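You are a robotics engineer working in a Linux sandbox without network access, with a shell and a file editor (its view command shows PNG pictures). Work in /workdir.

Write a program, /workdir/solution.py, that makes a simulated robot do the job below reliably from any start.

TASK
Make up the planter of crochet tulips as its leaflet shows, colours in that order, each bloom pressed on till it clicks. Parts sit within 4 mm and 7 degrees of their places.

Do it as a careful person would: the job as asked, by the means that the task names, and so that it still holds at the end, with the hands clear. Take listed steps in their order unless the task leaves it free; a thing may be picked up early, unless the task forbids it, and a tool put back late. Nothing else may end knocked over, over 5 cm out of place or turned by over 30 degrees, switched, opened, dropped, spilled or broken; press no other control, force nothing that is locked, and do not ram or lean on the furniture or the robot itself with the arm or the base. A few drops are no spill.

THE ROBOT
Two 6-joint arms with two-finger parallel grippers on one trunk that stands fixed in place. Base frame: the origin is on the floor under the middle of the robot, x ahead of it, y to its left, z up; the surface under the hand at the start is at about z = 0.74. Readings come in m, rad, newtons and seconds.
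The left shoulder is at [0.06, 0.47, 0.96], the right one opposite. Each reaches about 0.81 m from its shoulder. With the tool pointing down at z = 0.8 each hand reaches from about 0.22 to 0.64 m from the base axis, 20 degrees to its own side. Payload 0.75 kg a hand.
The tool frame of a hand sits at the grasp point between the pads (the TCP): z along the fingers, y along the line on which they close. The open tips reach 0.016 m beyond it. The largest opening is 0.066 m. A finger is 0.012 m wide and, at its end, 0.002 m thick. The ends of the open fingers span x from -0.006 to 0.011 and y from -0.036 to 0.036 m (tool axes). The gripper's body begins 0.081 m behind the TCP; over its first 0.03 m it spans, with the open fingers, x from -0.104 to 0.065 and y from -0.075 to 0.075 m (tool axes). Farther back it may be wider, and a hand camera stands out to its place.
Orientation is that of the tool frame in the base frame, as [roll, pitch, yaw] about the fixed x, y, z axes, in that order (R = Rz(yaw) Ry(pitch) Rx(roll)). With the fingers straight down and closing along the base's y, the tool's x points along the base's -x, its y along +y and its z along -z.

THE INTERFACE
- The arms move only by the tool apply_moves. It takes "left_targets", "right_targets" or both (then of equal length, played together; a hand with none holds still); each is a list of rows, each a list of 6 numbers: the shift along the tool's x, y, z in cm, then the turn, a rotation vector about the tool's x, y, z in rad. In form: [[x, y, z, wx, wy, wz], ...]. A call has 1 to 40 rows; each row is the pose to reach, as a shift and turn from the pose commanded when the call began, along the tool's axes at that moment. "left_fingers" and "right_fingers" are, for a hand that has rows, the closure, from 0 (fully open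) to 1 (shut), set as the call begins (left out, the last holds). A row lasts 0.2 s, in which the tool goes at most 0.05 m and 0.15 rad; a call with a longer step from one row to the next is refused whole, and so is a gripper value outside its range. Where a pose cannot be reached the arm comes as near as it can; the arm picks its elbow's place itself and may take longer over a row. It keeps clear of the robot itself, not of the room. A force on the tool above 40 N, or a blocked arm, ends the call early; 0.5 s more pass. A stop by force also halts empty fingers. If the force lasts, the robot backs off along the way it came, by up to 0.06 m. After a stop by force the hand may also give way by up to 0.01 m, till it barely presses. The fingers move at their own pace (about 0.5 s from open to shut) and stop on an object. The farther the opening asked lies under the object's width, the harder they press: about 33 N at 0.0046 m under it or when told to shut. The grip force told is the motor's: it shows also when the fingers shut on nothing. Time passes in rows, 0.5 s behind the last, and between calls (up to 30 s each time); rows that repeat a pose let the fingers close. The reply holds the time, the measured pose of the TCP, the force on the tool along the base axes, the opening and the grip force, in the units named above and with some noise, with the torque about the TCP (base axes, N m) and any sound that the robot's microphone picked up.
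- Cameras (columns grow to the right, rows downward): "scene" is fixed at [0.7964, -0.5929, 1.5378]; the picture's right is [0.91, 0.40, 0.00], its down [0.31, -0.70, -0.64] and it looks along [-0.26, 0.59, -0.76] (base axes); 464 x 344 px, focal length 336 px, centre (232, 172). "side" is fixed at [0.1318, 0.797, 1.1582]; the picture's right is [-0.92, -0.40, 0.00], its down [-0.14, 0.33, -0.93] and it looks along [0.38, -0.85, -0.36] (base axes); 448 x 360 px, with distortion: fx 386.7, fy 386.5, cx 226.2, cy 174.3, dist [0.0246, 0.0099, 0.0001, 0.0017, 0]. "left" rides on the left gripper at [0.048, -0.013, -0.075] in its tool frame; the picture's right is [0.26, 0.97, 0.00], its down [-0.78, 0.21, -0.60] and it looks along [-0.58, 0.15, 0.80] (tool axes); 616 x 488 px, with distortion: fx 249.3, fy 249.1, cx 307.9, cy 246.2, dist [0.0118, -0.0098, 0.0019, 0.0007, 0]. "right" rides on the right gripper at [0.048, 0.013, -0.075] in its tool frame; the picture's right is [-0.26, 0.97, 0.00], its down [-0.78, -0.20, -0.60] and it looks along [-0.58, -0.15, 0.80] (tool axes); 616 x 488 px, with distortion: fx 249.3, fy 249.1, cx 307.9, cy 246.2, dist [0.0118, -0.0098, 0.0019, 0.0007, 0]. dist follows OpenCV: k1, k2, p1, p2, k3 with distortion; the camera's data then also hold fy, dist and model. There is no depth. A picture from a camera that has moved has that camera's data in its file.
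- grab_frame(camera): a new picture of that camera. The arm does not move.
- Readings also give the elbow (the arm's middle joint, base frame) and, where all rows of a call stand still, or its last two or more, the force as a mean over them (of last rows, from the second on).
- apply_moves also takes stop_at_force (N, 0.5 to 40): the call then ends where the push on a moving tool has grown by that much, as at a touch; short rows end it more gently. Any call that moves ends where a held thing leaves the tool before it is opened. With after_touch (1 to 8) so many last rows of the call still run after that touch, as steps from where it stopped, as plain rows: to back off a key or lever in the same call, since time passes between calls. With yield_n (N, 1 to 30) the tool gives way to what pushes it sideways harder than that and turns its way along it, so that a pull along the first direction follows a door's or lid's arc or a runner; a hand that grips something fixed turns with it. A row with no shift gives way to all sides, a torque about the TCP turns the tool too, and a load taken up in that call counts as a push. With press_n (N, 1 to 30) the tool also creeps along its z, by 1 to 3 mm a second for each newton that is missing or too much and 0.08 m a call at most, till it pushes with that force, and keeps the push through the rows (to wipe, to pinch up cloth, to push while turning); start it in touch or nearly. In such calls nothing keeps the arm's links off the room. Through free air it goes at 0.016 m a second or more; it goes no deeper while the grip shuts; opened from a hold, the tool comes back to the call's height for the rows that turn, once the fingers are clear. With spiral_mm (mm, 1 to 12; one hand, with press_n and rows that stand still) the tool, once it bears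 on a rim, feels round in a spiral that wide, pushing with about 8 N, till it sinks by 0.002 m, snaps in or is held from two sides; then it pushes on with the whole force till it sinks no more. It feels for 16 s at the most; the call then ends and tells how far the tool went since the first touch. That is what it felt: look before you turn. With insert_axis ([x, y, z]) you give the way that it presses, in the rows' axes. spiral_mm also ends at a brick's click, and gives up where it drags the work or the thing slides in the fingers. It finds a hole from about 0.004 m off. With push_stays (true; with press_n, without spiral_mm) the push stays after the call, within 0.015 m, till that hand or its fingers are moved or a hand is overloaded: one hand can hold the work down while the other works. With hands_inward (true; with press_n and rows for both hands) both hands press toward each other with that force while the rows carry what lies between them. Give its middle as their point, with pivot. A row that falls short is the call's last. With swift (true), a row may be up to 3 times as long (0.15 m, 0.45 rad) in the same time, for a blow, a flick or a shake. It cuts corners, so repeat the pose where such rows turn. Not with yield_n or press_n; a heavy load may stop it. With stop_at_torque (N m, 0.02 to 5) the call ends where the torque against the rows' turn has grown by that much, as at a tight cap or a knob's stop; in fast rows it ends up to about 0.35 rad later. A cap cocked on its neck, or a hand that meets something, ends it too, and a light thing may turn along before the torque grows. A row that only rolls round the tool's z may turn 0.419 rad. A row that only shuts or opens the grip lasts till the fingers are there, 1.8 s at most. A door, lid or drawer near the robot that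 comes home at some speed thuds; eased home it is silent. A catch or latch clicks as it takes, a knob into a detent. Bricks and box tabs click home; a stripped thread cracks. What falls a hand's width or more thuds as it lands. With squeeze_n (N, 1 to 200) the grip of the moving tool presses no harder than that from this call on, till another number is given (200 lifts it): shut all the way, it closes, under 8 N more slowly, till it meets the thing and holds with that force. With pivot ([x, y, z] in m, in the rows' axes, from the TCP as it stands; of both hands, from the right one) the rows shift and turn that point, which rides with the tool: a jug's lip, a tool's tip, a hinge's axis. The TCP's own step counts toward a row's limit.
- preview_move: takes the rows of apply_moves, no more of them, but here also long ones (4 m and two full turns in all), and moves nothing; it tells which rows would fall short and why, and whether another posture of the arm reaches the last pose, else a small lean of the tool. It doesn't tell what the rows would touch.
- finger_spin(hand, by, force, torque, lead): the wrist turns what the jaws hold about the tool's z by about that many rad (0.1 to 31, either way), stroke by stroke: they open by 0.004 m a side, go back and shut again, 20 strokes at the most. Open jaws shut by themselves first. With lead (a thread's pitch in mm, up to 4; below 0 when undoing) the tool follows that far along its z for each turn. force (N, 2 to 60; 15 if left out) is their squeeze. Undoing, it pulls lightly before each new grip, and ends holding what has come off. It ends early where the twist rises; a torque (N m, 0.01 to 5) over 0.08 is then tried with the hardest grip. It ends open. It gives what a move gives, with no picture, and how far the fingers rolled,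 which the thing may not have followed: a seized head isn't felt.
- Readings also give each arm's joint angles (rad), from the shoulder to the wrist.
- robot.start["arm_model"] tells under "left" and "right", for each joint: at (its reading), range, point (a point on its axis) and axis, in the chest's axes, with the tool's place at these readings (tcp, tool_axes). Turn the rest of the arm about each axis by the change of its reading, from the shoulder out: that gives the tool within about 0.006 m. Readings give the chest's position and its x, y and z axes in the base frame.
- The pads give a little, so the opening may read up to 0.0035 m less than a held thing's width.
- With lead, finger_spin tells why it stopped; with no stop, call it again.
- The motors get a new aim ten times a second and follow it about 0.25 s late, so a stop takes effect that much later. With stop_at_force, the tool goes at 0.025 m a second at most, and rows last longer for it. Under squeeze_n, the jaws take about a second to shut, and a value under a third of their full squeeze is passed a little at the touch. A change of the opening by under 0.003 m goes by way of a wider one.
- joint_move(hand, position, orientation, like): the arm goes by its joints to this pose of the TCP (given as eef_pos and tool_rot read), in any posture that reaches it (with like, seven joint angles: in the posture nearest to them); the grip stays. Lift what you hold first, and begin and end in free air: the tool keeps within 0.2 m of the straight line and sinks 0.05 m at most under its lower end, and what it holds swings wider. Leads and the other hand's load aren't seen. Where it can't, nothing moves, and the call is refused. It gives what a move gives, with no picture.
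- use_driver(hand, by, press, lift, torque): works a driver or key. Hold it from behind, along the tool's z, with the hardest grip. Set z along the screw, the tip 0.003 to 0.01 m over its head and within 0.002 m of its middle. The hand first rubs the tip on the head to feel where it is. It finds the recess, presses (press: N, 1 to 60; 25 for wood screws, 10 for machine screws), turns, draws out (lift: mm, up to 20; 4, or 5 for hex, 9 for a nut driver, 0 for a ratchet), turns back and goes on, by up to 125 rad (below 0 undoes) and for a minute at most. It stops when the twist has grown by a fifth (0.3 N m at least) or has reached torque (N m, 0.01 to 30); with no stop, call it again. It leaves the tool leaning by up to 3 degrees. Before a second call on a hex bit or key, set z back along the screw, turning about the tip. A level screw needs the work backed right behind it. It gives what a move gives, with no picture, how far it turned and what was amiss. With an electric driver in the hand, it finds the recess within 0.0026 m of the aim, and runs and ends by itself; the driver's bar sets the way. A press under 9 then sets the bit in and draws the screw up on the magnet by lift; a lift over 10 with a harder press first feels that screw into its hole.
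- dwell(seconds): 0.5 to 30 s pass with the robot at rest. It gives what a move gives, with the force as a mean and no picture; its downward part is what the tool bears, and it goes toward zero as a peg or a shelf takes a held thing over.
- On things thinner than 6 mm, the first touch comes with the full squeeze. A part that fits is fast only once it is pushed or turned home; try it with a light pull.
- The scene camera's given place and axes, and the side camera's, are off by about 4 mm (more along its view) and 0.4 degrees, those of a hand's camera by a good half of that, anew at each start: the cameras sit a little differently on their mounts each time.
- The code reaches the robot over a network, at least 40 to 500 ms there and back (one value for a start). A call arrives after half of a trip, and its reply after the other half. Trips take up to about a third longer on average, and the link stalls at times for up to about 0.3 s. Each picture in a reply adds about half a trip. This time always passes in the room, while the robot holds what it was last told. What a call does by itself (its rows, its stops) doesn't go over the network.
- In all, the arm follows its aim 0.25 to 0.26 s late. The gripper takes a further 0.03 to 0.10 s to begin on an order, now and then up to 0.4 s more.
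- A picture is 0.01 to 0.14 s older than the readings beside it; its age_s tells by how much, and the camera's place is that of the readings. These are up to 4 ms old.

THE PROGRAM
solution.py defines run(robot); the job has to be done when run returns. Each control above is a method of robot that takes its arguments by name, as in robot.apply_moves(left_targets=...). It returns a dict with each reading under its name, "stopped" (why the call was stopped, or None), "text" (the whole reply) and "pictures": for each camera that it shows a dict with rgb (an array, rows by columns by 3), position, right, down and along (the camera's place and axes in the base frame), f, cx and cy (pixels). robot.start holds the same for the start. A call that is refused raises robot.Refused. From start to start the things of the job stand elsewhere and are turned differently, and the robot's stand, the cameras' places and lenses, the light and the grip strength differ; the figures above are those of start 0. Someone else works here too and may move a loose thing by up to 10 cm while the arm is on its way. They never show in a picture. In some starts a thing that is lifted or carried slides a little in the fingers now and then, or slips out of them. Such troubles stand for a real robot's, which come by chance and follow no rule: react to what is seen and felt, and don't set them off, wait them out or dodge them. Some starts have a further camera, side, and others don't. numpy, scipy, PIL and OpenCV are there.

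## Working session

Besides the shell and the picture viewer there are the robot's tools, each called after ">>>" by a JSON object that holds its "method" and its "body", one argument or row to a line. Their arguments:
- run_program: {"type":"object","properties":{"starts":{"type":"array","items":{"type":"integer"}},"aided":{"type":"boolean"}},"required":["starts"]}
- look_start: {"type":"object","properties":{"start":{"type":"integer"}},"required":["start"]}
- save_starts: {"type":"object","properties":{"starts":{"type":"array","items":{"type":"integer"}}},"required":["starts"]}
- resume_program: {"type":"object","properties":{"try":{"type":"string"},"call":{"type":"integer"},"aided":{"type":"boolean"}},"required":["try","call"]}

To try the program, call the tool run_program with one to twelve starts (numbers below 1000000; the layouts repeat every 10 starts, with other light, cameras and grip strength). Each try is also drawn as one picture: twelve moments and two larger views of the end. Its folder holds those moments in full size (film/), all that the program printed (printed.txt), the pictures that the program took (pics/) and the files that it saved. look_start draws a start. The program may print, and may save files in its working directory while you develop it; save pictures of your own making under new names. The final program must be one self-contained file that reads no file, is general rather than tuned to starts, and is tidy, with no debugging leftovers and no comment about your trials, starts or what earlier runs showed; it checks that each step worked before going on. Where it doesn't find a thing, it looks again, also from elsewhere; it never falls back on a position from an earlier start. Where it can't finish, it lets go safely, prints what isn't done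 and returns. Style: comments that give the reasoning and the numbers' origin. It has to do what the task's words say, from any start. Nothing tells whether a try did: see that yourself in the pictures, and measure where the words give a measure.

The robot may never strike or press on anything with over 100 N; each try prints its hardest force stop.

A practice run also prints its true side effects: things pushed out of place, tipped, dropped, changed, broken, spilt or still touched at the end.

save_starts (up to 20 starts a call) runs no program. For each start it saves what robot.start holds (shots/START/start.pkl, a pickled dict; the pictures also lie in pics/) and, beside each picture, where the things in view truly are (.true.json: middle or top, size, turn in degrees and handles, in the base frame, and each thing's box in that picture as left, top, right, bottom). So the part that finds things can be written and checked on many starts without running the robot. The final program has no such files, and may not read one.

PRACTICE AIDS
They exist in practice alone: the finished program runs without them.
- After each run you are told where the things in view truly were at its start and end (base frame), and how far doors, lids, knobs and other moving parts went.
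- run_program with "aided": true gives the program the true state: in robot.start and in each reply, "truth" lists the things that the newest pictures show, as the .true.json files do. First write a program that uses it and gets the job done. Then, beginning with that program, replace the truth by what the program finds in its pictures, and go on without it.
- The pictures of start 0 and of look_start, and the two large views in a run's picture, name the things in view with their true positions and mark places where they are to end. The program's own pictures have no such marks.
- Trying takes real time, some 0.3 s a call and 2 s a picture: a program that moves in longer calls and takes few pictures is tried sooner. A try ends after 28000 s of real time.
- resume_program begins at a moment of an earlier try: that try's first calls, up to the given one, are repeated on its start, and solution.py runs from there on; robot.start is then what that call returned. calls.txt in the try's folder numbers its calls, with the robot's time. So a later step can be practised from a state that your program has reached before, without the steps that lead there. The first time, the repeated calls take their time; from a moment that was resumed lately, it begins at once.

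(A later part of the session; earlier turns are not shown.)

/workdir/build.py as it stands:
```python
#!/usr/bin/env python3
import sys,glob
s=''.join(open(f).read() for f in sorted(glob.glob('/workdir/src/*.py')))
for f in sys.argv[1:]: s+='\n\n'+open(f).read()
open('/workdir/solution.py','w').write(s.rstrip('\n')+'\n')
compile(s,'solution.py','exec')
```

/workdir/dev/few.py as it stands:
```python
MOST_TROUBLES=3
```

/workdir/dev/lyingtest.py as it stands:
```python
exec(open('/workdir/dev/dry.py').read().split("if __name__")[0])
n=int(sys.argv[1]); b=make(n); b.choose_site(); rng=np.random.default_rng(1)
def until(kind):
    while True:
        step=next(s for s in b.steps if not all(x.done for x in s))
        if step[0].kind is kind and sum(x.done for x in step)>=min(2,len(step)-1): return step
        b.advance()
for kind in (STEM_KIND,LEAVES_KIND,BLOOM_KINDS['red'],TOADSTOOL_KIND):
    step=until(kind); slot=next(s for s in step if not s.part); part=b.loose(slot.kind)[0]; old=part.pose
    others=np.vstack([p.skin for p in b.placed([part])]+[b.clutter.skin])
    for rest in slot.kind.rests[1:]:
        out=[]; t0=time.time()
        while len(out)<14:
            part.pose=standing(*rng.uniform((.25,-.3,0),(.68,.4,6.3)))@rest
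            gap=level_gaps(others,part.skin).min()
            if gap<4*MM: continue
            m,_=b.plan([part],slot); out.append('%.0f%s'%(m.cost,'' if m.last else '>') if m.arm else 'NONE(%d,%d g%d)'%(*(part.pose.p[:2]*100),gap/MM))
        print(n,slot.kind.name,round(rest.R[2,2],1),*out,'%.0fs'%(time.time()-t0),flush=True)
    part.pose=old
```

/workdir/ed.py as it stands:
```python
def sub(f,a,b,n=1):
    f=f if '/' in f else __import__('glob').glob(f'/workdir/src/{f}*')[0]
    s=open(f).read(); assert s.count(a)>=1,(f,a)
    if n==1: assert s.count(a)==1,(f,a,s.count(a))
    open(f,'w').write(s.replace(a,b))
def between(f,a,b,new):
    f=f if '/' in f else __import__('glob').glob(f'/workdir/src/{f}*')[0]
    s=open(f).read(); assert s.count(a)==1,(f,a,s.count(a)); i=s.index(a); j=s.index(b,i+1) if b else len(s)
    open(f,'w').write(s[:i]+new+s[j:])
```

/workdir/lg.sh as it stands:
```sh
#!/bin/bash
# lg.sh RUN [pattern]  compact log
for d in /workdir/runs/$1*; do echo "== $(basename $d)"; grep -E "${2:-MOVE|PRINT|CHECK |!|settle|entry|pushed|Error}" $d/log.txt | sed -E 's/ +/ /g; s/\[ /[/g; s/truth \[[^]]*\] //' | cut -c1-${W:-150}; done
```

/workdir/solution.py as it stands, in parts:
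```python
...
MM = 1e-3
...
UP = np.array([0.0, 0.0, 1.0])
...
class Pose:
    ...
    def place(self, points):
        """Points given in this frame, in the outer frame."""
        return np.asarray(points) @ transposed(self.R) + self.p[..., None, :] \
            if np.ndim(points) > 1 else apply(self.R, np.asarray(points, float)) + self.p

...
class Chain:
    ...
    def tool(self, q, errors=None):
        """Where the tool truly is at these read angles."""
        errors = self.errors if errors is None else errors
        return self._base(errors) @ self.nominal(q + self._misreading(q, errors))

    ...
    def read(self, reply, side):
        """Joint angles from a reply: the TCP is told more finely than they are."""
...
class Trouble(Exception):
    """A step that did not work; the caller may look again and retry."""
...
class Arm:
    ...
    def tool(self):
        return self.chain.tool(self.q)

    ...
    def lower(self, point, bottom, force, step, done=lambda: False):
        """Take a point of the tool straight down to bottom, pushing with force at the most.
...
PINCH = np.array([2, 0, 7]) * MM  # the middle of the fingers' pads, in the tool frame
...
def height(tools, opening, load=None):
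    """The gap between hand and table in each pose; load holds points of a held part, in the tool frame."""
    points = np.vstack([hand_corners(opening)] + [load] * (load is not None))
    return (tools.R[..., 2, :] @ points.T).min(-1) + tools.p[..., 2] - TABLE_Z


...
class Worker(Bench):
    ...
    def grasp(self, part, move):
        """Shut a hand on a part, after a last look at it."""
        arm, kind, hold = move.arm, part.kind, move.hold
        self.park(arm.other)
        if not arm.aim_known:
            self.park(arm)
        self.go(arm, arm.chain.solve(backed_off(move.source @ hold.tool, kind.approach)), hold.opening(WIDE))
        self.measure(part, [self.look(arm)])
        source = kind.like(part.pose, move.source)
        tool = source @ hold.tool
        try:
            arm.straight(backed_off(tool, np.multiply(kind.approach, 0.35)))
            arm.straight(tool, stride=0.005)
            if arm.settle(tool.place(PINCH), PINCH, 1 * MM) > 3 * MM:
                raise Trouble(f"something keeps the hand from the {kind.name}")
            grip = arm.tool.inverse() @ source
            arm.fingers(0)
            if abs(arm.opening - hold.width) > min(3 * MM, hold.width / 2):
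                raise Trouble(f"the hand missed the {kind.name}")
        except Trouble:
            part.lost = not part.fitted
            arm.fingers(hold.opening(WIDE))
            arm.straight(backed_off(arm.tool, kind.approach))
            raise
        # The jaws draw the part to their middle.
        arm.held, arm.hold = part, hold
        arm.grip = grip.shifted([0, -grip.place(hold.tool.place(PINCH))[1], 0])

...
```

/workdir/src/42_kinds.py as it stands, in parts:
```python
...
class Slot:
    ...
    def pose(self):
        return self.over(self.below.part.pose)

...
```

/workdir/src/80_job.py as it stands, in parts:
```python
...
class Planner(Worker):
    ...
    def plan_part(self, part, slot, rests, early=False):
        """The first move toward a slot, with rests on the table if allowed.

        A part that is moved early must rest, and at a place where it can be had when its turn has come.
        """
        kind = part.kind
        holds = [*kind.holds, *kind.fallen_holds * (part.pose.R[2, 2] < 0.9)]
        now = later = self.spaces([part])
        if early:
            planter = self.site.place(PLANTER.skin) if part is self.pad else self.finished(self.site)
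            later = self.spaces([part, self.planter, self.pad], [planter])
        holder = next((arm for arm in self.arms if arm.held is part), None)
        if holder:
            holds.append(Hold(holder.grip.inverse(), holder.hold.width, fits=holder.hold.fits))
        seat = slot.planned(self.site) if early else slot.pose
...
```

```bash
cd /workdir; cat src/50_planning.py; cat dev/h.py | head -120
```

```text
# ----------------------------------------------------------------------------
# Planning: room for the hand, routes, holds and places to watch from
# ----------------------------------------------------------------------------

LEAST_ROOM, GOOD_ROOM = 1.5 * MM, 12 * MM  # at a slow, measured pose
TRAVEL_ROOM = 20 * MM  # on the move, where the arm trails and cuts corners
TRAVEL_HEIGHT = 85 * MM  # over the tallest loose part, which someone may have moved
LINK_RADIUS = 40 * MM
BETWEEN_ARMS = 15 * MM  # extra, since the robot's own guard bends the moves before they touch


class NoWay(Trouble):
    """The arm has not moved, as it found no free way."""


def link_axes(arm, q):
    """Points along the upper arm and the forearm."""
    elbow, wrist = arm.chain.links(q)[:2]
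    share = np.linspace(0, 1, 9)[:, None]
    return np.concatenate([elbow[..., None, :] + share * (end - elbow)[..., None, :]
                           for end in (arm.chain.shoulder, wrist)], axis=-2)


def hand_corners(opening):
    finger = FINGER.corners + [0, opening / 2, 0]
    return np.vstack([finger, finger * [1, -1, 1], HAND_BODY.corners])


def height(tools, opening, load=None):
    """The gap between hand and table in each pose; load holds points of a held part, in the tool frame."""
    points = np.vstack([hand_corners(opening)] + [load] * (load is not None))
    return (tools.R[..., 2, :] @ points.T).min(-1) + tools.p[..., 2] - TABLE_Z


def tightness(room):
    """What speaks against a pose with so little room."""
    return np.where(room < LEAST_ROOM, np.inf, 3 * np.maximum(1 - room / GOOD_ROOM, 0) ** 2)


def arm_skin(arm, q, opening):
    """Points on the surface of an arm and its hand."""
    finger = FINGER.skin[::3] + [0, opening / 2, 0]
    hand = np.vstack([finger, finger * [1, -1, 1], HAND_BODY.skin[::12]])
    ball = LINK_RADIUS * unit([way for way in itertools.product((-1, 0, 1), repeat=3) if any(way)])
    return np.vstack([arm.chain.tool(q).place(hand), (link_axes(arm, q)[:, None] + ball).reshape(-1, 3)])


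class Space:
    """The things that one arm has to keep clear of: the table, points on things and on the other arm."""

    def __init__(self, arm, things, other_arm=np.zeros((0, 3))):
        self.arm = arm
        self.tree = cKDTree(np.vstack([things, other_arm]))
        self.points = np.ascontiguousarray(self.tree.data.T, np.float32)
        self.extra = np.r_[np.zeros(len(things)), np.full(len(other_arm), BETWEEN_ARMS)]

    def room(self, q, opening, load=None, enough=TRAVEL_ROOM):
        """The smallest gap to anything in each posture, up to enough."""
        tools, corners = self.arm.chain.tool(q), hand_corners(opening)
        room = np.minimum(height(tools, opening, load), self._gaps(link_axes(self.arm, q), LINK_RADIUS, enough))
        if load is not None:
            room = np.minimum(room, self._gaps(tools.place(load), 2 * MM, enough))
        low, high = corners.min(0) - enough - BETWEEN_ARMS, corners.max(0) + enough + BETWEEN_ARMS
        for k in np.flatnonzero(room > 0):
            x, y, z = np.float32(tools.R[k].T) @ self.points - np.float32(tools.p[k] @ tools.R[k])[:, None]
            y = np.abs(y)
            near = np.flatnonzero((x > low[0]) & (x < high[0]) & (y < high[1]) & (z > low[2]) & (z < high[2]))
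            local = np.c_[x[near], y[near], z[near]]
            gaps = np.minimum(HAND_BODY.gap(local), FINGER.gap(local - [0, opening / 2, 0]))
            room[k] = (gaps - self.extra[near]).min(initial=room[k])
        return room

    def _gaps(self, centres, radius, enough):
        gaps, nearest = self.tree.query(centres, distance_upper_bound=enough + BETWEEN_ARMS + radius)
        return (gaps - radius - np.r_[self.extra, 0][nearest]).min(-1, initial=enough)

    def route(self, start, goal, opening, load=None):
        """Postures from start to goal: the shortest free way over a few points between them.

        The ends may be tight and low; the room and the height asked for grow with the distance from them.
        """
        chain, ends = self.arm.chain, np.array([start, goal])
        tools, end_room = chain.tool(ends), self.room(ends, opening, load)
        end_height = height(tools, opening, load)
        vias = [chain.solve(tools.shifted(UP * up * MM - tools.R[..., 2] * back * MM))
                for up, back in ((0, 50), (0, 100), (50, 0), (50, 50), (100, 0), (60, 120), (170, 60))]
        random = np.random.default_rng(0)
        mixes = random.dirichlet([1] * 3, 30) @ np.vstack([vias[-1], self.arm.parked]) + random.normal(0, 0.15, (30, 6))
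        nodes = np.vstack(vias + [self.arm.parked, mixes])
        nodes = np.vstack([ends, nodes[chain.possible(nodes)]])
        sweep = length((nodes[:, None] - nodes) * [0.5, 0.5, 0.4, 0.15, 0.2, 0.1])  # about what the hand moves
        cost, free = sweep + 0.03, set()

        def leg(i, j):
            return np.linspace(nodes[i], nodes[j], int(sweep[i, j] / (12 * MM)) + 3)

        def blocked(i, j):
            q = leg(i, j)
            way = chain.tool(q).p[:, None] - tools.p
            need = np.minimum((end_room - 2 * MM + 0.25 * np.maximum(length(way) - 60 * MM, 0)).min(1), TRAVEL_ROOM)
            high = np.minimum((end_height - 10 * MM + 0.5 * length(way[..., :2])).min(1), TRAVEL_HEIGHT)
            return (height(chain.tool(q), opening, load) < high).any() or (self.room(q, opening, load) < need).any()

        while True:
            before = sparse.csgraph.dijkstra(cost, indices=0, return_predecessors=True)[1]
            if before[1] < 0:
                raise NoWay(f"there is no free way for the {self.arm.side} arm")
            way = [1]
            while way[0]:
                way.insert(0, before[way[0]])
            for i, j in zip(way, way[1:]):
                if (i, j) not in free and blocked(i, j):
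                    cost[i, j] = cost[j, i] = np.inf
                    break
                free.add((i, j))
            else:
                return np.vstack([leg(i, j)[1:] for i, j in zip(way, way[1:])])


SETTING_RISE = 30 * MM  # a part is set down on the table from so high
WIDE, LOOSE = 16 * MM, 8 * MM  # the spare opening with which the hand comes to a part and leaves it
WITHDRAWAL = (12 * MM, 40 * MM)  # an opened hand leaves by so much up and back


def backed_off(tools, away):
    """Tool poses shifted up and back by away, but not toward either jaw."""
    across = tools.R[..., 1]
    return tools.shifted((UP - across * across[..., 2:]) * away[0] - tools.R[..., 2] * away[1])


class Stop:
    """The ways in which an arm could take a part from some places, or leave it there.

    There is a way for each place, each turn in which the part looks the same and
    each hold. At first a way costs only the arm's strain and the nearness of the table;
    the room between other things, which is slow to work out, is added on demand.
    """

    def __init__(self, space, kind, places, holds, rise=None):
        """Without rise the part is taken; else it is brought down from so high above."""
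        self.space, self.arm, self.holds, self.checked = space, space.arm, holds, set()
        self.rise, self.away, self.spare = (kind.lift, kind.approach, WIDE) if rise is None else (rise, WITHDRAWAL, LOOSE)
        self.places = kind.turned(places)
        chain, tools = self.arm.chain, self.places[:, :, None] @ stacked([hold.tool for hold in holds])
        near = length(tools.p - chain.hand * tools.R[..., 2] - chain.shoulder) < chain.upper + chain.fore
        sensible = near & (tools.R[..., 2, 2] < -0.25) & (np.abs(tools.R[..., 2, 1]) < 0.45)  # from above, jaws fairly level
        q = self.postures(tools[sensible])
        # Where the wrist would spin on so short a way, it is nearly straight in between.
        smooth = np.abs(q - q[:, :1]).max((1, 2), initial=0) < 1.2
        strain = chain.strain(q)
        self.strain, self.cost = np.full((2,) + sensible.shape, np.inf)
        self.strain[sensible] = np.where(smooth, (strain[:, 0] + strain.max(1)) / 2, np.inf)
        self.cost[sensible] = self.strain[sensible] + tightness(height(tools[sensible], holds[0].width + self.spare))

    def postures(self, tools):
        """At the part, on the open hand's way (two) and on the part's way straight up (three)."""
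        poses = [backed_off(tools, np.multiply(self.away, share)) for share in (0, 0.35, 1)]
        poses += [tools.shifted(UP * self.rise * share) for share in (0.15, 0.5, 1)]
        return self.arm.chain.solve(stacked(poses, tools.p.ndim - 1))

    def check(self, way):
        space, hold = self.space, self.holds[way[2]]
        q = self.postures(self.places[way[:2]] @ hold.tool)
        room = space.room(q[:3], hold.opening(self.spare), enough=GOOD_ROOM).min()
        if room > LEAST_ROOM:
            room = min(room, space.room(q[3:], hold.width, enough=GOOD_ROOM).min())
        self.cost[way] = self.strain[way] + tightness(room)
        self.checked.add(way)

    def cheapest(self):
        while True:
            way = np.unravel_index(self.cost.argmin(), self.cost.shape)
            if way in self.checked or np.isinf(self.cost[way]):
                return self.cost[way]
            self.check(way)


@dataclass
class Move:
    """The first move of a plan: an arm takes a part at source and leaves it at target."""
    cost: float = np.inf  # of the whole plan
    arm: Arm = None
    hold: Hold = None
    source: Pose = None
    target: Pose = None
    last: bool = True


def first_move(starts, goals, goal_cost=0.0, puts=(), picks=(), stage_cost=0.0, direct=True):
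    """The cheapest plan from starts to goals, with up to two rests on the table between.

    starts, goals, puts and picks have a Stop for each arm; a grip is
    an arm together with a hold. Room is checked only along the best plan so far.
    """
    def costs(stops):
        return np.concatenate([stop.cost.min(1) for stop in stops], axis=1)  # by place and grip

    def way(stops, place, grip):
        side, hold = divmod(grip, len(starts[0].holds))
        return stops[side], (place, stops[side].cost[place, :, hold].argmin(), hold)

    dislike = np.array([hold.dislike for stop in starts for hold in stop.holds])
    while True:
        start, goal = costs(starts)[0] + dislike, costs(goals) + np.reshape(goal_cost, (-1, 1))
        onward, resting = [goal.min(0)], []
        if puts:
            put, pick = costs(puts), costs(picks) + dislike
            for _ in range(2):
                resting.append((pick + onward[-1]).min(1) + stage_cost)
                via = (put + resting[-1][:, None]).min(0)
                onward.append(np.minimum(onward[0], via))
            if not direct:
                onward[-1] = via
        grip = (start + onward[-1]).argmin()
        total, plan = start[grip] + onward[-1][grip], [way(starts, 0, grip)]
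        if np.isinf(total):
            return Move()
        for left in reversed(range(len(resting))):
            if onward[left + 1][grip] != onward[0][grip]:
                place = (put[:, grip] + resting[left]).argmin()
                plan.append(way(puts, place, grip))
                grip = (pick[place] + onward[left]).argmin()
                plan.append(way(picks, place, grip))
        plan.append(way(goals, goal[:, grip].argmin(), grip))
        unchecked = [(stop, index) for stop, index in plan[:1] + plan[:0:-1] if index not in stop.checked]
        if not unchecked:
            (start, source), (end, target) = plan[:2]
            return Move(total, start.arm, start.holds[source[2]], start.places[source[:2]], end.places[target[:2]],
                        len(plan) == 2)
        stop, index = unchecked[0]
        stop.check(index)


def lookouts(space, points, parts, eyes, nearest, steepness):
    """Postures from which an arm's camera sees these points, the best first.

    A good one is near, is not hidden by the parts or a hand, and looks across
    the lines of sight from the eyes that have looked already, and down by about steepness.
    """
    arm, middle = space.arm, points.mean(0)
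    around, up, far, lift, pan = (grid.ravel() for grid in np.meshgrid(
        np.arange(0, 360, 15) * DEG, np.array([22, 33, 45, 60]) * DEG, nearest * 1.25 ** np.arange(5),
        np.array([2, 12, 22]) * DEG, np.array([-25, 0, 25]) * DEG))
    eye = middle + far[:, None] * (about(2, around) @ about(1, -up))[..., 0]
    tools = arm.looking(eye, eye + apply(about(2, pan), middle - eye), lift)
    q = arm.chain.solve(tools)
    strain = arm.chain.strain(q)
    able = strain < 2.5
    eye, tools, q, strain, around, up, far = (column[able] for column in (eye, tools, q, strain, around, up, far))
    seen = np.zeros(len(q))
    for point in points:
        rays = unit(eye - point)
        met = [hand_entry(arm.other.tool, arm.other.opening, point, rays),
               hand_entry(UPRIGHT, FULL_OPENING, arm.chain.mount().p, -apply(transposed(tools.R), rays), body=False)]
        met += [part.met(point, rays) for part in parts]
        # What stands close behind is in the way too if it is green, like most that is measured.
        behind = [part.met(point, -rays, 2 * MM) for part in parts if part.kind in (STEM_KIND, LEAVES_KIND)]
        x, y, z = np.abs(apply(transposed(tools.R @ arm.chain.mount().R), rays).T)
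        met.append(np.where((x < 1.1 * z) & (y < 0.85 * z), np.inf, 0))  # the picture spans 1.23 by 0.98 each way
        seen += np.isinf(np.min(met, axis=0)) * (1 - 0.7 * np.isfinite(np.min(behind + [far * np.inf], axis=0)))
    worth = (seen / len(points)) ** 2 / far / (1 + strain / 2) / (1 + ((up - steepness) / (25 * DEG)) ** 2)
    for k, earlier in enumerate(eyes):
        apart = around - np.arctan2(*(earlier - middle)[1::-1])
        worth *= 0.1 + (np.sin(apart) ** 2 if k == 0 else np.minimum(wrap(apart) ** 2, 0.3))
    for k in np.argsort(-worth):
        if worth[k] > 0 and space.room(q[k:k + 1], FULL_OPENING)[0] >= TRAVEL_ROOM:
            yield q[k]
# ---- dev harness ----
import pickle,time,types,glob,os
np.set_printoptions(precision=1,suppress=True,linewidth=170)
DEV=types.SimpleNamespace(calls=0,views=[],truth=[],start=None,t=0,log=open('log.txt','w'),bench=None)
_call=Link.call
def _logged(self,name,**k):
    DEV.calls+=1
    r=_call(self,name,**k)
    if r.get('truth'): DEV.truth=r['truth']
    DEV.t=r.get('time_s',DEV.t); DEV.last=r
    odd=[l for l in r['text'].splitlines() if l.startswith('heard')]+([r['stopped']] if r['stopped'] else [])
    if odd: log('  !',name,odd)
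    return r
Link.call=_logged
def log(*a): print(f'[{DEV.calls} {DEV.t:.0f}s]',*a,file=DEV.log,flush=True)
_look=Arm.look
def _looked(self):
    v=_look(self); v.n=len(DEV.views); v.fits=[]
    DEV.views.append(dict(side=v.arm.side,q=v.q,opening=v.opening,oq=v.other[1:],lens=v.lens,distortion=v.distortion,focal=v.focal,pose=P2(v.pose),call=DEV.calls,truth=DEV.truth,fits=v.fits)); return v
Arm.look=_looked
def P2(p): return None if p is None else (np.array(p.p),np.array(p.R))
def dump_views():
    pickle.dump(dict(start=DEV.start,state=state(DEV.bench),views=DEV.views),open('views.pkl','wb'))
SHAPES=dict(PLANTER=PLANTER,PAD=PAD,EYELETS=EYELETS,RACK=RACK,STEM=STEM,LEAVES=LEAVES,TOADSTOOL=TOADSTOOL,**BLOOMS)
def shname(s): return next((k for k,x in SHAPES.items() if x is s),'?')
_fit=fit_widely; _fit1=fit
def fit(*a):
    DEV.nfit=getattr(DEV,'nfit',0)+1; _fit1(*a)
def fit_widely(guesses,views,reach=8*MM):
    before=[g.pose for g in guesses]; DEV.nfit=0; _fit(guesses,views,reach)
    if len(views)<=8 and not getattr(DEV,'quiet',0):
        rec=[(shname(g.shape),P2(g.pose),P2(b),g.spread,P2(g.frame),[(r.kind.name,P2(r.pose),r in g.rivals) for r in g.screens]) for g,b in zip(guesses,before)]
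        for v in views: v.fits.append(rec)
        log('  fit'+('*%d'%DEV.nfit)*(DEV.nfit>1),[v.n for v in views],*[f"{shname(g.shape)} a{g.agreement:.2f} s{g.shown/MM:.0f} d{(g.pose.p-b.p)/MM} r{rotvec_of(g.pose.R@b.R.T)/DEG} q{g.doubt(np.zeros(3))/MM:.1f}" for g,b in zip(guesses,before)])
_find=Slices.find
def _quiet_find(self,*a):
    DEV.quiet=1; r=_find(self,*a); DEV.quiet=0; log('  find',a[0].name,len(self.views),[(round(g.agreement,2),(g.pose.p/MM).round().tolist(),round(g.pose.R[2,2],2)) for g in r]); return r
Slices.find=_quiet_find
def state(b):
    return dict(calls=DEV.calls,arms=[dict({k:getattr(a,k,None) for k in('trim','aim','aim_known','grey','finger_pixels')},errors=a.chain.errors,anchor=P2(a.chain.anchor),grip=P2(a.grip),held=b.parts.index(a.held) if a.held else None) for a in b.arms],
        parts=[(P2(p.pose),p.fitted,p.lost) for p in b.parts],seen=b.clutter.seen_through.astype(np.uint8),extra=b.dev_state() if hasattr(b,'dev_state') else None)
def checkpoint(b,tag=''):
    pickle.dump(dict(start=DEV.start,state=state(b)),open(f'ck{DEV.calls}.pkl','wb')); log('CHECKPOINT',DEV.calls,tag)
def restore(b,s):
    for a,d in zip(b.arms,s['arms']):
        for k in('trim','aim','aim_known','grey','finger_pixels'): setattr(a,k,d[k])
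        a.chain.errors=d['errors']; a.chain.anchor=Pose(*d['anchor']); a.grip=d['grip'] and Pose(*d['grip']); a.held=None if d['held'] is None else b.parts[d['held']]
    for p,(pose,f,*l) in zip(b.parts,s['parts']): p.pose=pose and Pose(*pose); p.fitted=f; p.lost=l[0] if l else False
    b.clutter.seen_through=s['seen'].astype(int)
def begin(robot,cls,ck=None):
    if ck:
        d=pickle.load(open(glob.glob('/workdir/runs/'+ck)[0],'rb')); DEV.start=d['start']; b=cls(types.SimpleNamespace(start=d['start'])); b.link.robot=robot; restore(b,d['state']); DEV.calls=d['state']['calls']
        if d['state']['extra'] is not None: b.dev_restore(d['state']['extra'])
        b.link.call('dwell',seconds=0.5)
    else:
        DEV.start={k:v for k,v in robot.start.items() if k!='truth'}; b=cls(robot)
    DEV.bench=b; return b
def tr(*names):
    for t in DEV.truth:
        if any(n in t['name'] for n in names): log('   truth',t['name'],t['centre'],'yaw',t['yaw'],'tilt',t['tilt'],t['foot_top_z'])
def tn(part):
    p=part.pose.place(part.kind.shape.corners).mean(0); key={'planter':'planter','pad':'pad'}.get(part.kind.name,part.kind.name.split()[-1])
    T=[t for t in DEV.truth if key in t['name']]
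    if T: t=min(T,key=lambda t:length(np.array(t['centre'])-p)); log('   truth',t['name'],t['centre'],'yaw',t['yaw'],'tilt',t['tilt'],t['foot_top_z'])
```

```bash
cd /workdir; export OMP_NUM_THREADS=1 OPENBLAS_NUM_THREADS=1
python - <<'E'
from ed import *
sub('80',"holds = [*kind.holds, *kind.fallen_holds * (part.pose.R[2, 2] < 0.9)]","holds = [*kind.holds, *(kind.fallen_holds if part.pose.R[2, 2] < 0.9 else ())]")
E
./build.py dev/h.py dev/j.py dev/few.py; (timeout 500 python dev/dry.py 6 > /tmp/dry6.txt 2>&1 &) ; timeout 500 python dev/lyingtest.py 6 2>&1 | tail -12 | cut -c1-260; tail -5 /tmp/dry6.txt | cut -c1-200
```

```text
6 stem 0.0 18> NONE(65,-8 g25) NONE(60,-1 g8) 2 NONE(33,-11 g12) 2 18> 19> 18> NONE(58,-16 g27) 2 NONE(62,31 g10) 19> 3 9s
6 leaf pair -0.1 8> 8> 7> 16> 16> 14> NONE(67,-12 g4) 15> 8> NONE(38,-8 g5) NONE(57,11 g12) NONE(66,-1 g34) 8> 8> 24s
6 purple bloom 0.1 NONE(61,-2 g57) 1 3 5> NONE(57,0 g26) 6> 1 2 4> 1 1 5> 4> 2 16s
6 purple bloom -1.0 NONE(31,5 g100) NONE(55,-10 g59) NONE(26,-17 g58) NONE(66,25 g43) NONE(61,35 g48) NONE(30,-4 g48) NONE(50,-11 g17) NONE(37,-23 g37) NONE(41,-28 g74) NONE(34,0 g62) NONE(63,-7 g63) NONE(60,-25 g67) NONE(66,22 g13) NONE(30,-2 g64) 25s
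6 toadstool 0.3 NONE(62,0 g31) 2 NONE(59,25 g13) 1 2 7> 1 NONE(66,2 g12) 7> 1 2 1 1 7> 5s
6 toadstool -1.0 NONE(36,-10 g7) NONE(57,-21 g100) NONE(60,-17 g86) NONE(33,-12 g24) NONE(34,24 g83) NONE(64,6 g51) NONE(32,3 g98) NONE(60,-26 g64) NONE(59,34 g100) NONE(31,0 g92) NONE(33,-5 g51) NONE(54,28 g74) NONE(65,26 g55) NONE(33,3 g87) 9s
6 site [46,-4,67] 6s pi>[23,-9]:R2.8 pa>[26,-40]:R3.7 DRAG:R0.7@0[46,-4,67] pa:R2.3 (27,87) st:L0.1 (21,104) st:L0.4 (21,104) st:L0.4 (21,104) st:L0.5 (26,89) st:L0.0 (21,89) le:L2.2 (21,89) le:L1.8 (
```

```bash
cd /workdir; export OMP_NUM_THREADS=1 OPENBLAS_NUM_THREADS=1
python - <<'E'
from ed import *
sub('70',"""                raise Trouble(f"something keeps the hand from the {kind.name}")
""","""                raise Trouble(f"something keeps the hand from the {kind.name}")
            if height(tool, arm.opening) < 3 * MM:  # a thin part is caught below its middle only by tips that touch the table
                arm.lower(PINCH, tool.place(PINCH) - 2 * MM * UP, 1.5, 3 * MM)
""")
E
./build.py dev/h.py dev/j.py dev/few.py; cat /tmp/dry6.txt | cut -c1-900; python -c "import ast;ast.parse(open('solution.py').read())"
```

```text
6 site [46,-4,67] 6s pi>[23,-9]:R2.8 pa>[26,-40]:R3.7 DRAG:R0.7@0[46,-4,67] pa:R2.3 (27,87) st:L0.1 (21,104) st:L0.4 (21,104) st:L0.4 (21,104) st:L0.5 (26,89) st:L0.0 (21,89) le:L2.2 (21,89) le:L1.8 (17,119) le:L3.6 (17,134) le:L2.0 (21,89) le>[62,34]:L5.7 le:L2.2 (17,134) re:R0.7 (17,119) ye:R0.1 (21,88) pu:R0.0 (21,103) wh:R0.0 (21,103) pi:R0.0 (21,88) to:L1.1 (21,105) DONE 29s
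```

>>> {"method": "run_program", "body": {
  "starts": [3,7,2,5],
  "aided": true
}}

```text
start 3: the program ran to its end; ended at 851 s after 463 calls; force stops 0; side effects: none; picture: runs/043_start3/film.png
truly, at the start (base frame, m): clay planter middle [0.614, 0.125, 0.763], turned -92.0 degrees; soil pad middle [0.444, 0.073, 0.766], turned 88.0 degrees; tulip stem middle [0.442, 0.348, 0.814], turned -96.0 degrees; leaf pair middle [0.43, 0.582, 0.776], turned -70.0 degrees; tulip stem middle [0.481, 0.343, 0.814], turned -96.0 degrees; leaf pair middle [0.449, 0.494, 0.776], turned -157.0 degrees; tulip stem middle [0.527, 0.337, 0.814], turned -96.0 degrees; leaf pair middle [0.782, 0.479, 0.776], turned 158.0 degrees; tulip stem middle [0.565, 0.334, 0.814], turned -96.0 degrees; leaf pair middle [0.713, 0.41, 0.776], turned 2.0 degrees; tulip stem middle [0.608, 0.327, 0.814], turned -96.0 degrees; leaf pair middle [0.555, 0.427, 0.776], turned -130.0 degrees; crochet toadstool middle [0.517, 0.222, 0.769], turned -120.0 degrees; tulip bloom middle [0.282, 0.041, 0.76], turned 172.0 degrees; tulip bloom middle [0.726, -0.18, 0.76], turned 17.0 degrees; tulip bloom middle [0.49, -0.265, 0.76], turned 145.0 degrees
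truly, at the end (base frame, m): clay planter middle [0.616, 0.123, 0.763], turned -91.0 degrees; soil pad middle [0.616, 0.12, 0.793], turned 89.0 degrees; tulip stem middle [0.622, 0.058, 0.872], turned 164.0 degrees; leaf pair middle [0.43, 0.582, 0.776], turned -70.0 degrees; tulip stem middle [0.608, 0.105, 0.853], turned 164.0 degrees; leaf pair middle [0.449, 0.494, 0.776], turned -157.0 degrees; tulip stem middle [0.625, 0.154, 0.847], turned 165.0 degrees; leaf pair middle [0.782, 0.479, 0.776], turned 158.0 degrees; tulip stem middle [0.627, 0.251, 0.823], turned -119.0 degrees; leaf pair middle [0.713, 0.41, 0.776], turned 2.0 degrees; tulip stem middle [0.608, 0.205, 0.852], turned -2.0 degrees; leaf pair middle [0.555, 0.427, 0.776], turned -130.0 degrees; crochet toadstool middle [0.517, 0.222, 0.769], turned -120.0 degrees; tulip bloom middle [0.282, 0.041, 0.76], turned 172.0 degrees; tulip bloom middle [0.726, -0.18, 0.76], turned 17.0 degrees; tulip bloom middle [0.49, -0.265, 0.76], turned 145.0 degrees
The leaflet shows, from the left: red, yellow, purple, white, pink
Trouble: there is no way to fit the leaf pair.
Trouble: there is no way to fit the leaf pair.
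Trouble: there is no way to fit the leaf pair.
Trouble: there is no way to fit the leaf pair.
Giving up: too much went wrong

start 7: the program ran to its end; ended at 521 s after 221 calls; force stops 0; side effects: none; picture: runs/043_start7/film.png
truly, at the start (base frame, m): clay planter middle [0.566, -0.049, 0.763], turned -90.0 degrees; soil pad middle [0.37, -0.101, 0.766], turned 90.0 degrees; tulip stem middle [0.484, 0.203, 0.814], turned -95.0 degrees; leaf pair middle [0.315, 0.316, 0.776], turned 87.0 degrees; tulip stem middle [0.523, 0.198, 0.814], turned -95.0 degrees; leaf pair middle [0.417, 0.376, 0.776], turned -30.0 degrees; tulip stem middle [0.569, 0.193, 0.814], turned -95.0 degrees; leaf pair middle [0.758, 0.277, 0.776], turned 51.0 degrees; tulip stem middle [0.607, 0.192, 0.814], turned -95.0 degrees; leaf pair middle [0.209, 0.154, 0.776], turned -130.0 degrees; tulip stem middle [0.65, 0.185, 0.814], turned -95.0 degrees; leaf pair middle [0.641, 0.388, 0.776], turned -10.0 degrees; crochet toadstool middle [0.557, 0.272, 0.769], turned 133.0 degrees; tulip bloom middle [0.488, -0.346, 0.76], turned -44.0 degrees; tulip bloom middle [0.443, -0.244, 0.76], turned -79.0 degrees; tulip bloom middle [0.639, -0.07, 0.76], turned 5.0 degrees
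truly, at the end (base frame, m): clay planter middle [0.334, -0.022, 0.763], turned -106.0 degrees; soil pad middle [0.445, -0.117, 0.766], turned 75.0 degrees; tulip stem middle [0.484, 0.203, 0.814], turned -95.0 degrees; leaf pair middle [0.315, 0.316, 0.776], turned 87.0 degrees; tulip stem middle [0.523, 0.198, 0.814], turned -95.0 degrees; leaf pair middle [0.417, 0.376, 0.776], turned -30.0 degrees; tulip stem middle [0.569, 0.193, 0.814], turned -95.0 degrees; leaf pair middle [0.758, 0.277, 0.776], turned 51.0 degrees; tulip stem middle [0.607, 0.192, 0.814], turned -95.0 degrees; leaf pair middle [0.209, 0.154, 0.776], turned -130.0 degrees; tulip stem middle [0.65, 0.185, 0.814], turned -95.0 degrees; leaf pair middle [0.641, 0.388, 0.776], turned -10.0 degrees; crochet toadstool middle [0.557, 0.272, 0.769], turned 133.0 degrees; tulip bloom middle [0.488, -0.346, 0.76], turned -44.0 degrees; tulip bloom middle [0.336, -0.321, 0.76], turned 88.0 degrees; tulip bloom middle [0.639, -0.07, 0.76], turned 5.0 degrees
The leaflet shows, from the left: red, yellow, purple, white, pink
Trouble: the pad did not go in.
Trouble: the pad did not go in.
Trouble: the pad did not go in.
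Trouble: the pad did not go in.
Giving up: too much went wrong

start 2: the program ran to its end; ended at 492 s after 181 calls; force stops 0; side effects: none; picture: runs/043_start2/film.png
truly, at the start (base frame, m): clay planter middle [0.444, 0.168, 0.763], turned 176.0 degrees; soil pad middle [0.441, -0.073, 0.766], turned 21.0 degrees; tulip stem middle [0.45, 0.268, 0.814], turned -87.0 degrees; leaf pair middle [0.233, 0.22, 0.776], turned -113.0 degrees; tulip stem middle [0.489, 0.269, 0.814], turned -87.0 degrees; leaf pair middle [0.614, 0.403, 0.776], turned -87.0 degrees; tulip stem middle [0.535, 0.269, 0.814], turned -87.0 degrees; leaf pair middle [0.663, 0.153, 0.776], turned -31.0 degrees; tulip stem middle [0.573, 0.273, 0.814], turned -87.0 degrees; leaf pair middle [0.483, 0.363, 0.776], turned 136.0 degrees; tulip stem middle [0.617, 0.272, 0.814], turned -87.0 degrees; leaf pair middle [0.764, 0.476, 0.776], turned 132.0 degrees; crochet toadstool middle [0.712, 0.357, 0.769], turned 106.0 degrees; tulip bloom middle [0.592, 0.06, 0.76], turned 83.0 degrees; tulip bloom middle [0.677, -0.156, 0.76], turned -151.0 degrees; tulip bloom middle [0.576, -0.259, 0.76], turned 87.0 degrees
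truly, at the end (base frame, m): clay planter middle [0.346, 0.083, 0.763], turned 177.0 degrees; soil pad middle [0.319, 0.393, 0.777], turned -30.0 degrees; tulip stem middle [0.453, 0.267, 0.813], turned -87.0 degrees; leaf pair middle [0.233, 0.22, 0.776], turned -113.0 degrees; tulip stem middle [0.494, 0.264, 0.814], turned -86.0 degrees; leaf pair middle [0.614, 0.403, 0.776], turned -87.0 degrees; tulip stem middle [0.537, 0.269, 0.813], turned -87.0 degrees; leaf pair middle [0.663, 0.153, 0.776], turned -31.0 degrees; tulip stem middle [0.577, 0.271, 0.814], turned -86.0 degrees; leaf pair middle [0.484, 0.365, 0.776], turned 131.0 degrees; tulip stem middle [0.615, 0.27, 0.813], turned -85.0 degrees; leaf pair middle [0.764, 0.476, 0.776], turned 132.0 degrees; crochet toadstool middle [0.712, 0.357, 0.769], turned 106.0 degrees; tulip bloom middle [0.461, 0.42, 0.76], turned 125.0 degrees; tulip bloom middle [0.677, -0.156, 0.76], turned -151.0 degrees; tulip bloom middle [0.576, -0.259, 0.76], turned 87.0 degrees
The leaflet shows, from the left: red, yellow, purple, white, pink
Trouble: the pad did not go in.
Trouble: the pad did not go in.
Trouble: the pad did not go in.
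Trouble: the pad slipped out of the fingers.
Giving up: too much went wrong

start 5: the program ran to its end; ended at 1461 s after 764 calls; force stops 0; side effects: none; picture: runs/043_start5/film.png
truly, at the start (base frame, m): clay planter middle [0.59, -0.024, 0.763], turned 88.0 degrees; soil pad middle [0.339, -0.002, 0.766], turned 9.0 degrees; tulip stem middle [0.478, 0.177, 0.814], turned -90.0 degrees; leaf pair middle [0.345, 0.363, 0.776], turned -59.0 degrees; tulip stem middle [0.517, 0.176, 0.814], turned -90.0 degrees; leaf pair middle [0.304, 0.205, 0.776], turned -84.0 degrees; tulip stem middle [0.563, 0.174, 0.814], turned -90.0 degrees; leaf pair middle [0.734, 0.218, 0.776], turned 3.0 degrees; tulip stem middle [0.601, 0.176, 0.814], turned -90.0 degrees; leaf pair middle [0.547, 0.349, 0.776], turned 93.0 degrees; tulip stem middle [0.645, 0.173, 0.814], turned -90.0 degrees; leaf pair middle [0.676, 0.345, 0.776], turned 12.0 degrees; crochet toadstool middle [0.438, 0.11, 0.769], turned 42.0 degrees; tulip bloom middle [0.301, -0.261, 0.76], turned 16.0 degrees; tulip bloom middle [0.329, -0.117, 0.76], turned 115.0 degrees; tulip bloom middle [0.441, -0.404, 0.76], turned 166.0 degrees
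truly, at the end (base frame, m): clay planter middle [0.524, -0.029, 0.763], turned 72.0 degrees; soil pad middle [0.525, -0.029, 0.774], turned 72.0 degrees; tulip stem middle [0.509, -0.103, 0.843], turned -153.0 degrees; leaf pair middle [0.508, -0.103, 0.836], turned 73.0 degrees; tulip stem middle [0.509, -0.051, 0.832], turned -139.0 degrees; leaf pair middle [0.572, 0.087, 0.836], turned 71.0 degrees; tulip stem middle [0.54, -0.008, 0.832], turned -174.0 degrees; leaf pair middle [0.51, -0.051, 0.836], turned -108.0 degrees; tulip stem middle [0.572, 0.088, 0.821], turned -107.0 degrees; leaf pair middle [0.54, -0.008, 0.836], turned 72.0 degrees; tulip stem middle [0.543, 0.046, 0.843], turned -94.0 degrees; leaf pair middle [0.542, 0.045, 0.836], turned 72.0 degrees; crochet toadstool middle [0.361, 0.108, 0.752], turned 86.0 degrees; tulip bloom middle [0.572, 0.088, 0.897], turned -75.0 degrees; tulip bloom middle [0.546, 0.047, 0.919], turned 177.0 degrees; tulip bloom middle [0.541, -0.009, 0.907], turned 131.0 degrees
The leaflet shows, from the left: red, yellow, purple, white, pink
Trouble: the white bloom can't be made out in the fingers.
Trouble: the white bloom can't be made out in the fingers.
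Trouble: the white bloom can't be made out in the fingers.
Trouble: the white bloom can't be made out in the fingers.
Giving up: too much went wrong
```

```bash
cd /workdir; W=200 ./lg.sh 043_start3 | head -70
```

```text
== 043_start3
[66 128s] PRINT The leaflet shows, from the left: red, yellow, purple, white, pink
[66 128s] MOVE pad left 6.8 from [43.8 7.5] slot 0 [60.8 12.7] h-90 t36 at [-60. 0. 51.]
[86 201s] entry [-0.5 -1.4 38.3]
[105 220s] pushed [0.2 -5.2 20.3] F None
[109 225s] CHECK 0 pad True False [-0.7 -6. 19.2] [-7.8 0. -0.6] d[5.9 -2. -0.5] yaw88.0 tilt8 z[0.748, 0.838]
[110 232s] MOVE adjust pad
[118 246s] entry [-1.6 0.7 23.5]
[133 260s] pushed [1.3 -6.7 24.3] F None
[137 265s] CHECK 0 pad True False [0.2 -5.3 21.2] [-7.2 -0.1 -0.2] d[7.2 -4.6 -1.9] yaw89.0 tilt8 z[0.748, 0.838]
[137 265s] MOVE adjust pad
[149 284s] entry [0.5 1.6 22.7]
[163 297s] pushed [0.2 -6. 21.2] F None
[167 303s] CHECK 0 pad True False [-0.1 -8.1 20.4] [-7.6 -0.4 -0.4] d[6.1 -0.6 -0.1] yaw88.0 tilt8 z[0.748, 0.838]
[167 303s] MOVE adjust pad
[177 318s] entry [0.4 0.4 23.9]
[191 332s] pushed [0. -3.9 21.7] F None
[195 337s] CHECK 0 pad True False [-0.4 -5.9 20.8] [-7.5 -0.5 0. ] d[6.3 -1.2 -0.2] yaw89.0 tilt8 z[0.748, 0.838]
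[195 337s] MOVE stem left 0.1 from [43.6 34.8] slot 5 [61.4 4.7] h-65 t45 at [0. 0. 54.]
[224 409s] entry [0.5 3.6 20.8]
[247 434s] pushed [0.6 0.7 2.8] F None
[251 439s] CHECK 5 stem True True [1.2 -0. 0. ] [-2.2 -1.3 0.2] d[5.8 -1.8 0.7] yaw165.0 tilt10 z[0.804, 0.939]
[252 446s] MOVE stem left 0.4 from [47.8 34.4] slot 4 [60. 9.6] h-65 t45 at [0. 0. 70.]
[281 508s] entry [0.3 4.8 33.5]
[296 525s] pushed [0.3 -0.5 2.2] F None
[300 530s] CHECK 4 stem True True [0.1 -0.3 0. ] [-1.4 -0.1 0. ] d[5.5 -1.2 0.8] yaw165.0 tilt9 z[0.786, 0.92]
[301 537s] MOVE stem left 0.4 from [52. 33.9] slot 3 [61.8 14.5] h-65 t45 at [0. 0. 70.]
[339 614s] entry [1.3 4.7 34.3]
[354 631s] pushed [1. -0.6 1.7] F None
[358 636s] CHECK 3 stem True True [0.8 -0.5 0. ] [-1.3 -0.8 0.1] d[5.2 -0.9 0.9] yaw165.0 tilt9 z[0.779, 0.914]
[359 643s] MOVE stem left 0.5 from [56.1 33.5] slot 1 [62. 24.3] h3 t38 at [0. 0. 70.]
[390 695s] entry [1.7 6.7 44.2]
[405 712s] pushed [0.5 0.9 -0.2] F None
[409 717s] CHECK 1 stem True True [2.6 1.6 0. ] [0.4 -2.2 0.3] d[5.4 -1.7 -0.3] yaw-119.0 tilt8 z[0.756, 0.891]
[410 725s] MOVE stem left 0.0 from [60.3 33. ] slot 2 [60.2 19.7] h3 t38 at [0. 0. 54.]
[421 746s] settle miss [1.5 0.6 1.7] F [9.9, -1.1, -3.5]
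[436 782s] entry [0.9 3.2 23.1]
[457 804s] pushed [-1.7 -0.2 4.3] F None
[461 809s] CHECK 2 stem True True [1.5 0.6 0. ] [-0.2 -2.7 0.4] d[6.1 -1.5 0.5] yaw-2.0 tilt8 z[0.784, 0.919]
[462 816s] PRINT Trouble: there is no way to fit the leaf pair.
[463 851s] PRINT Trouble: there is no way to fit the leaf pair.
[463 851s] PRINT Trouble: there is no way to fit the leaf pair.
[463 851s] PRINT Trouble: there is no way to fit the leaf pair.
[463 851s] PRINT Giving up: too much went wrong
```

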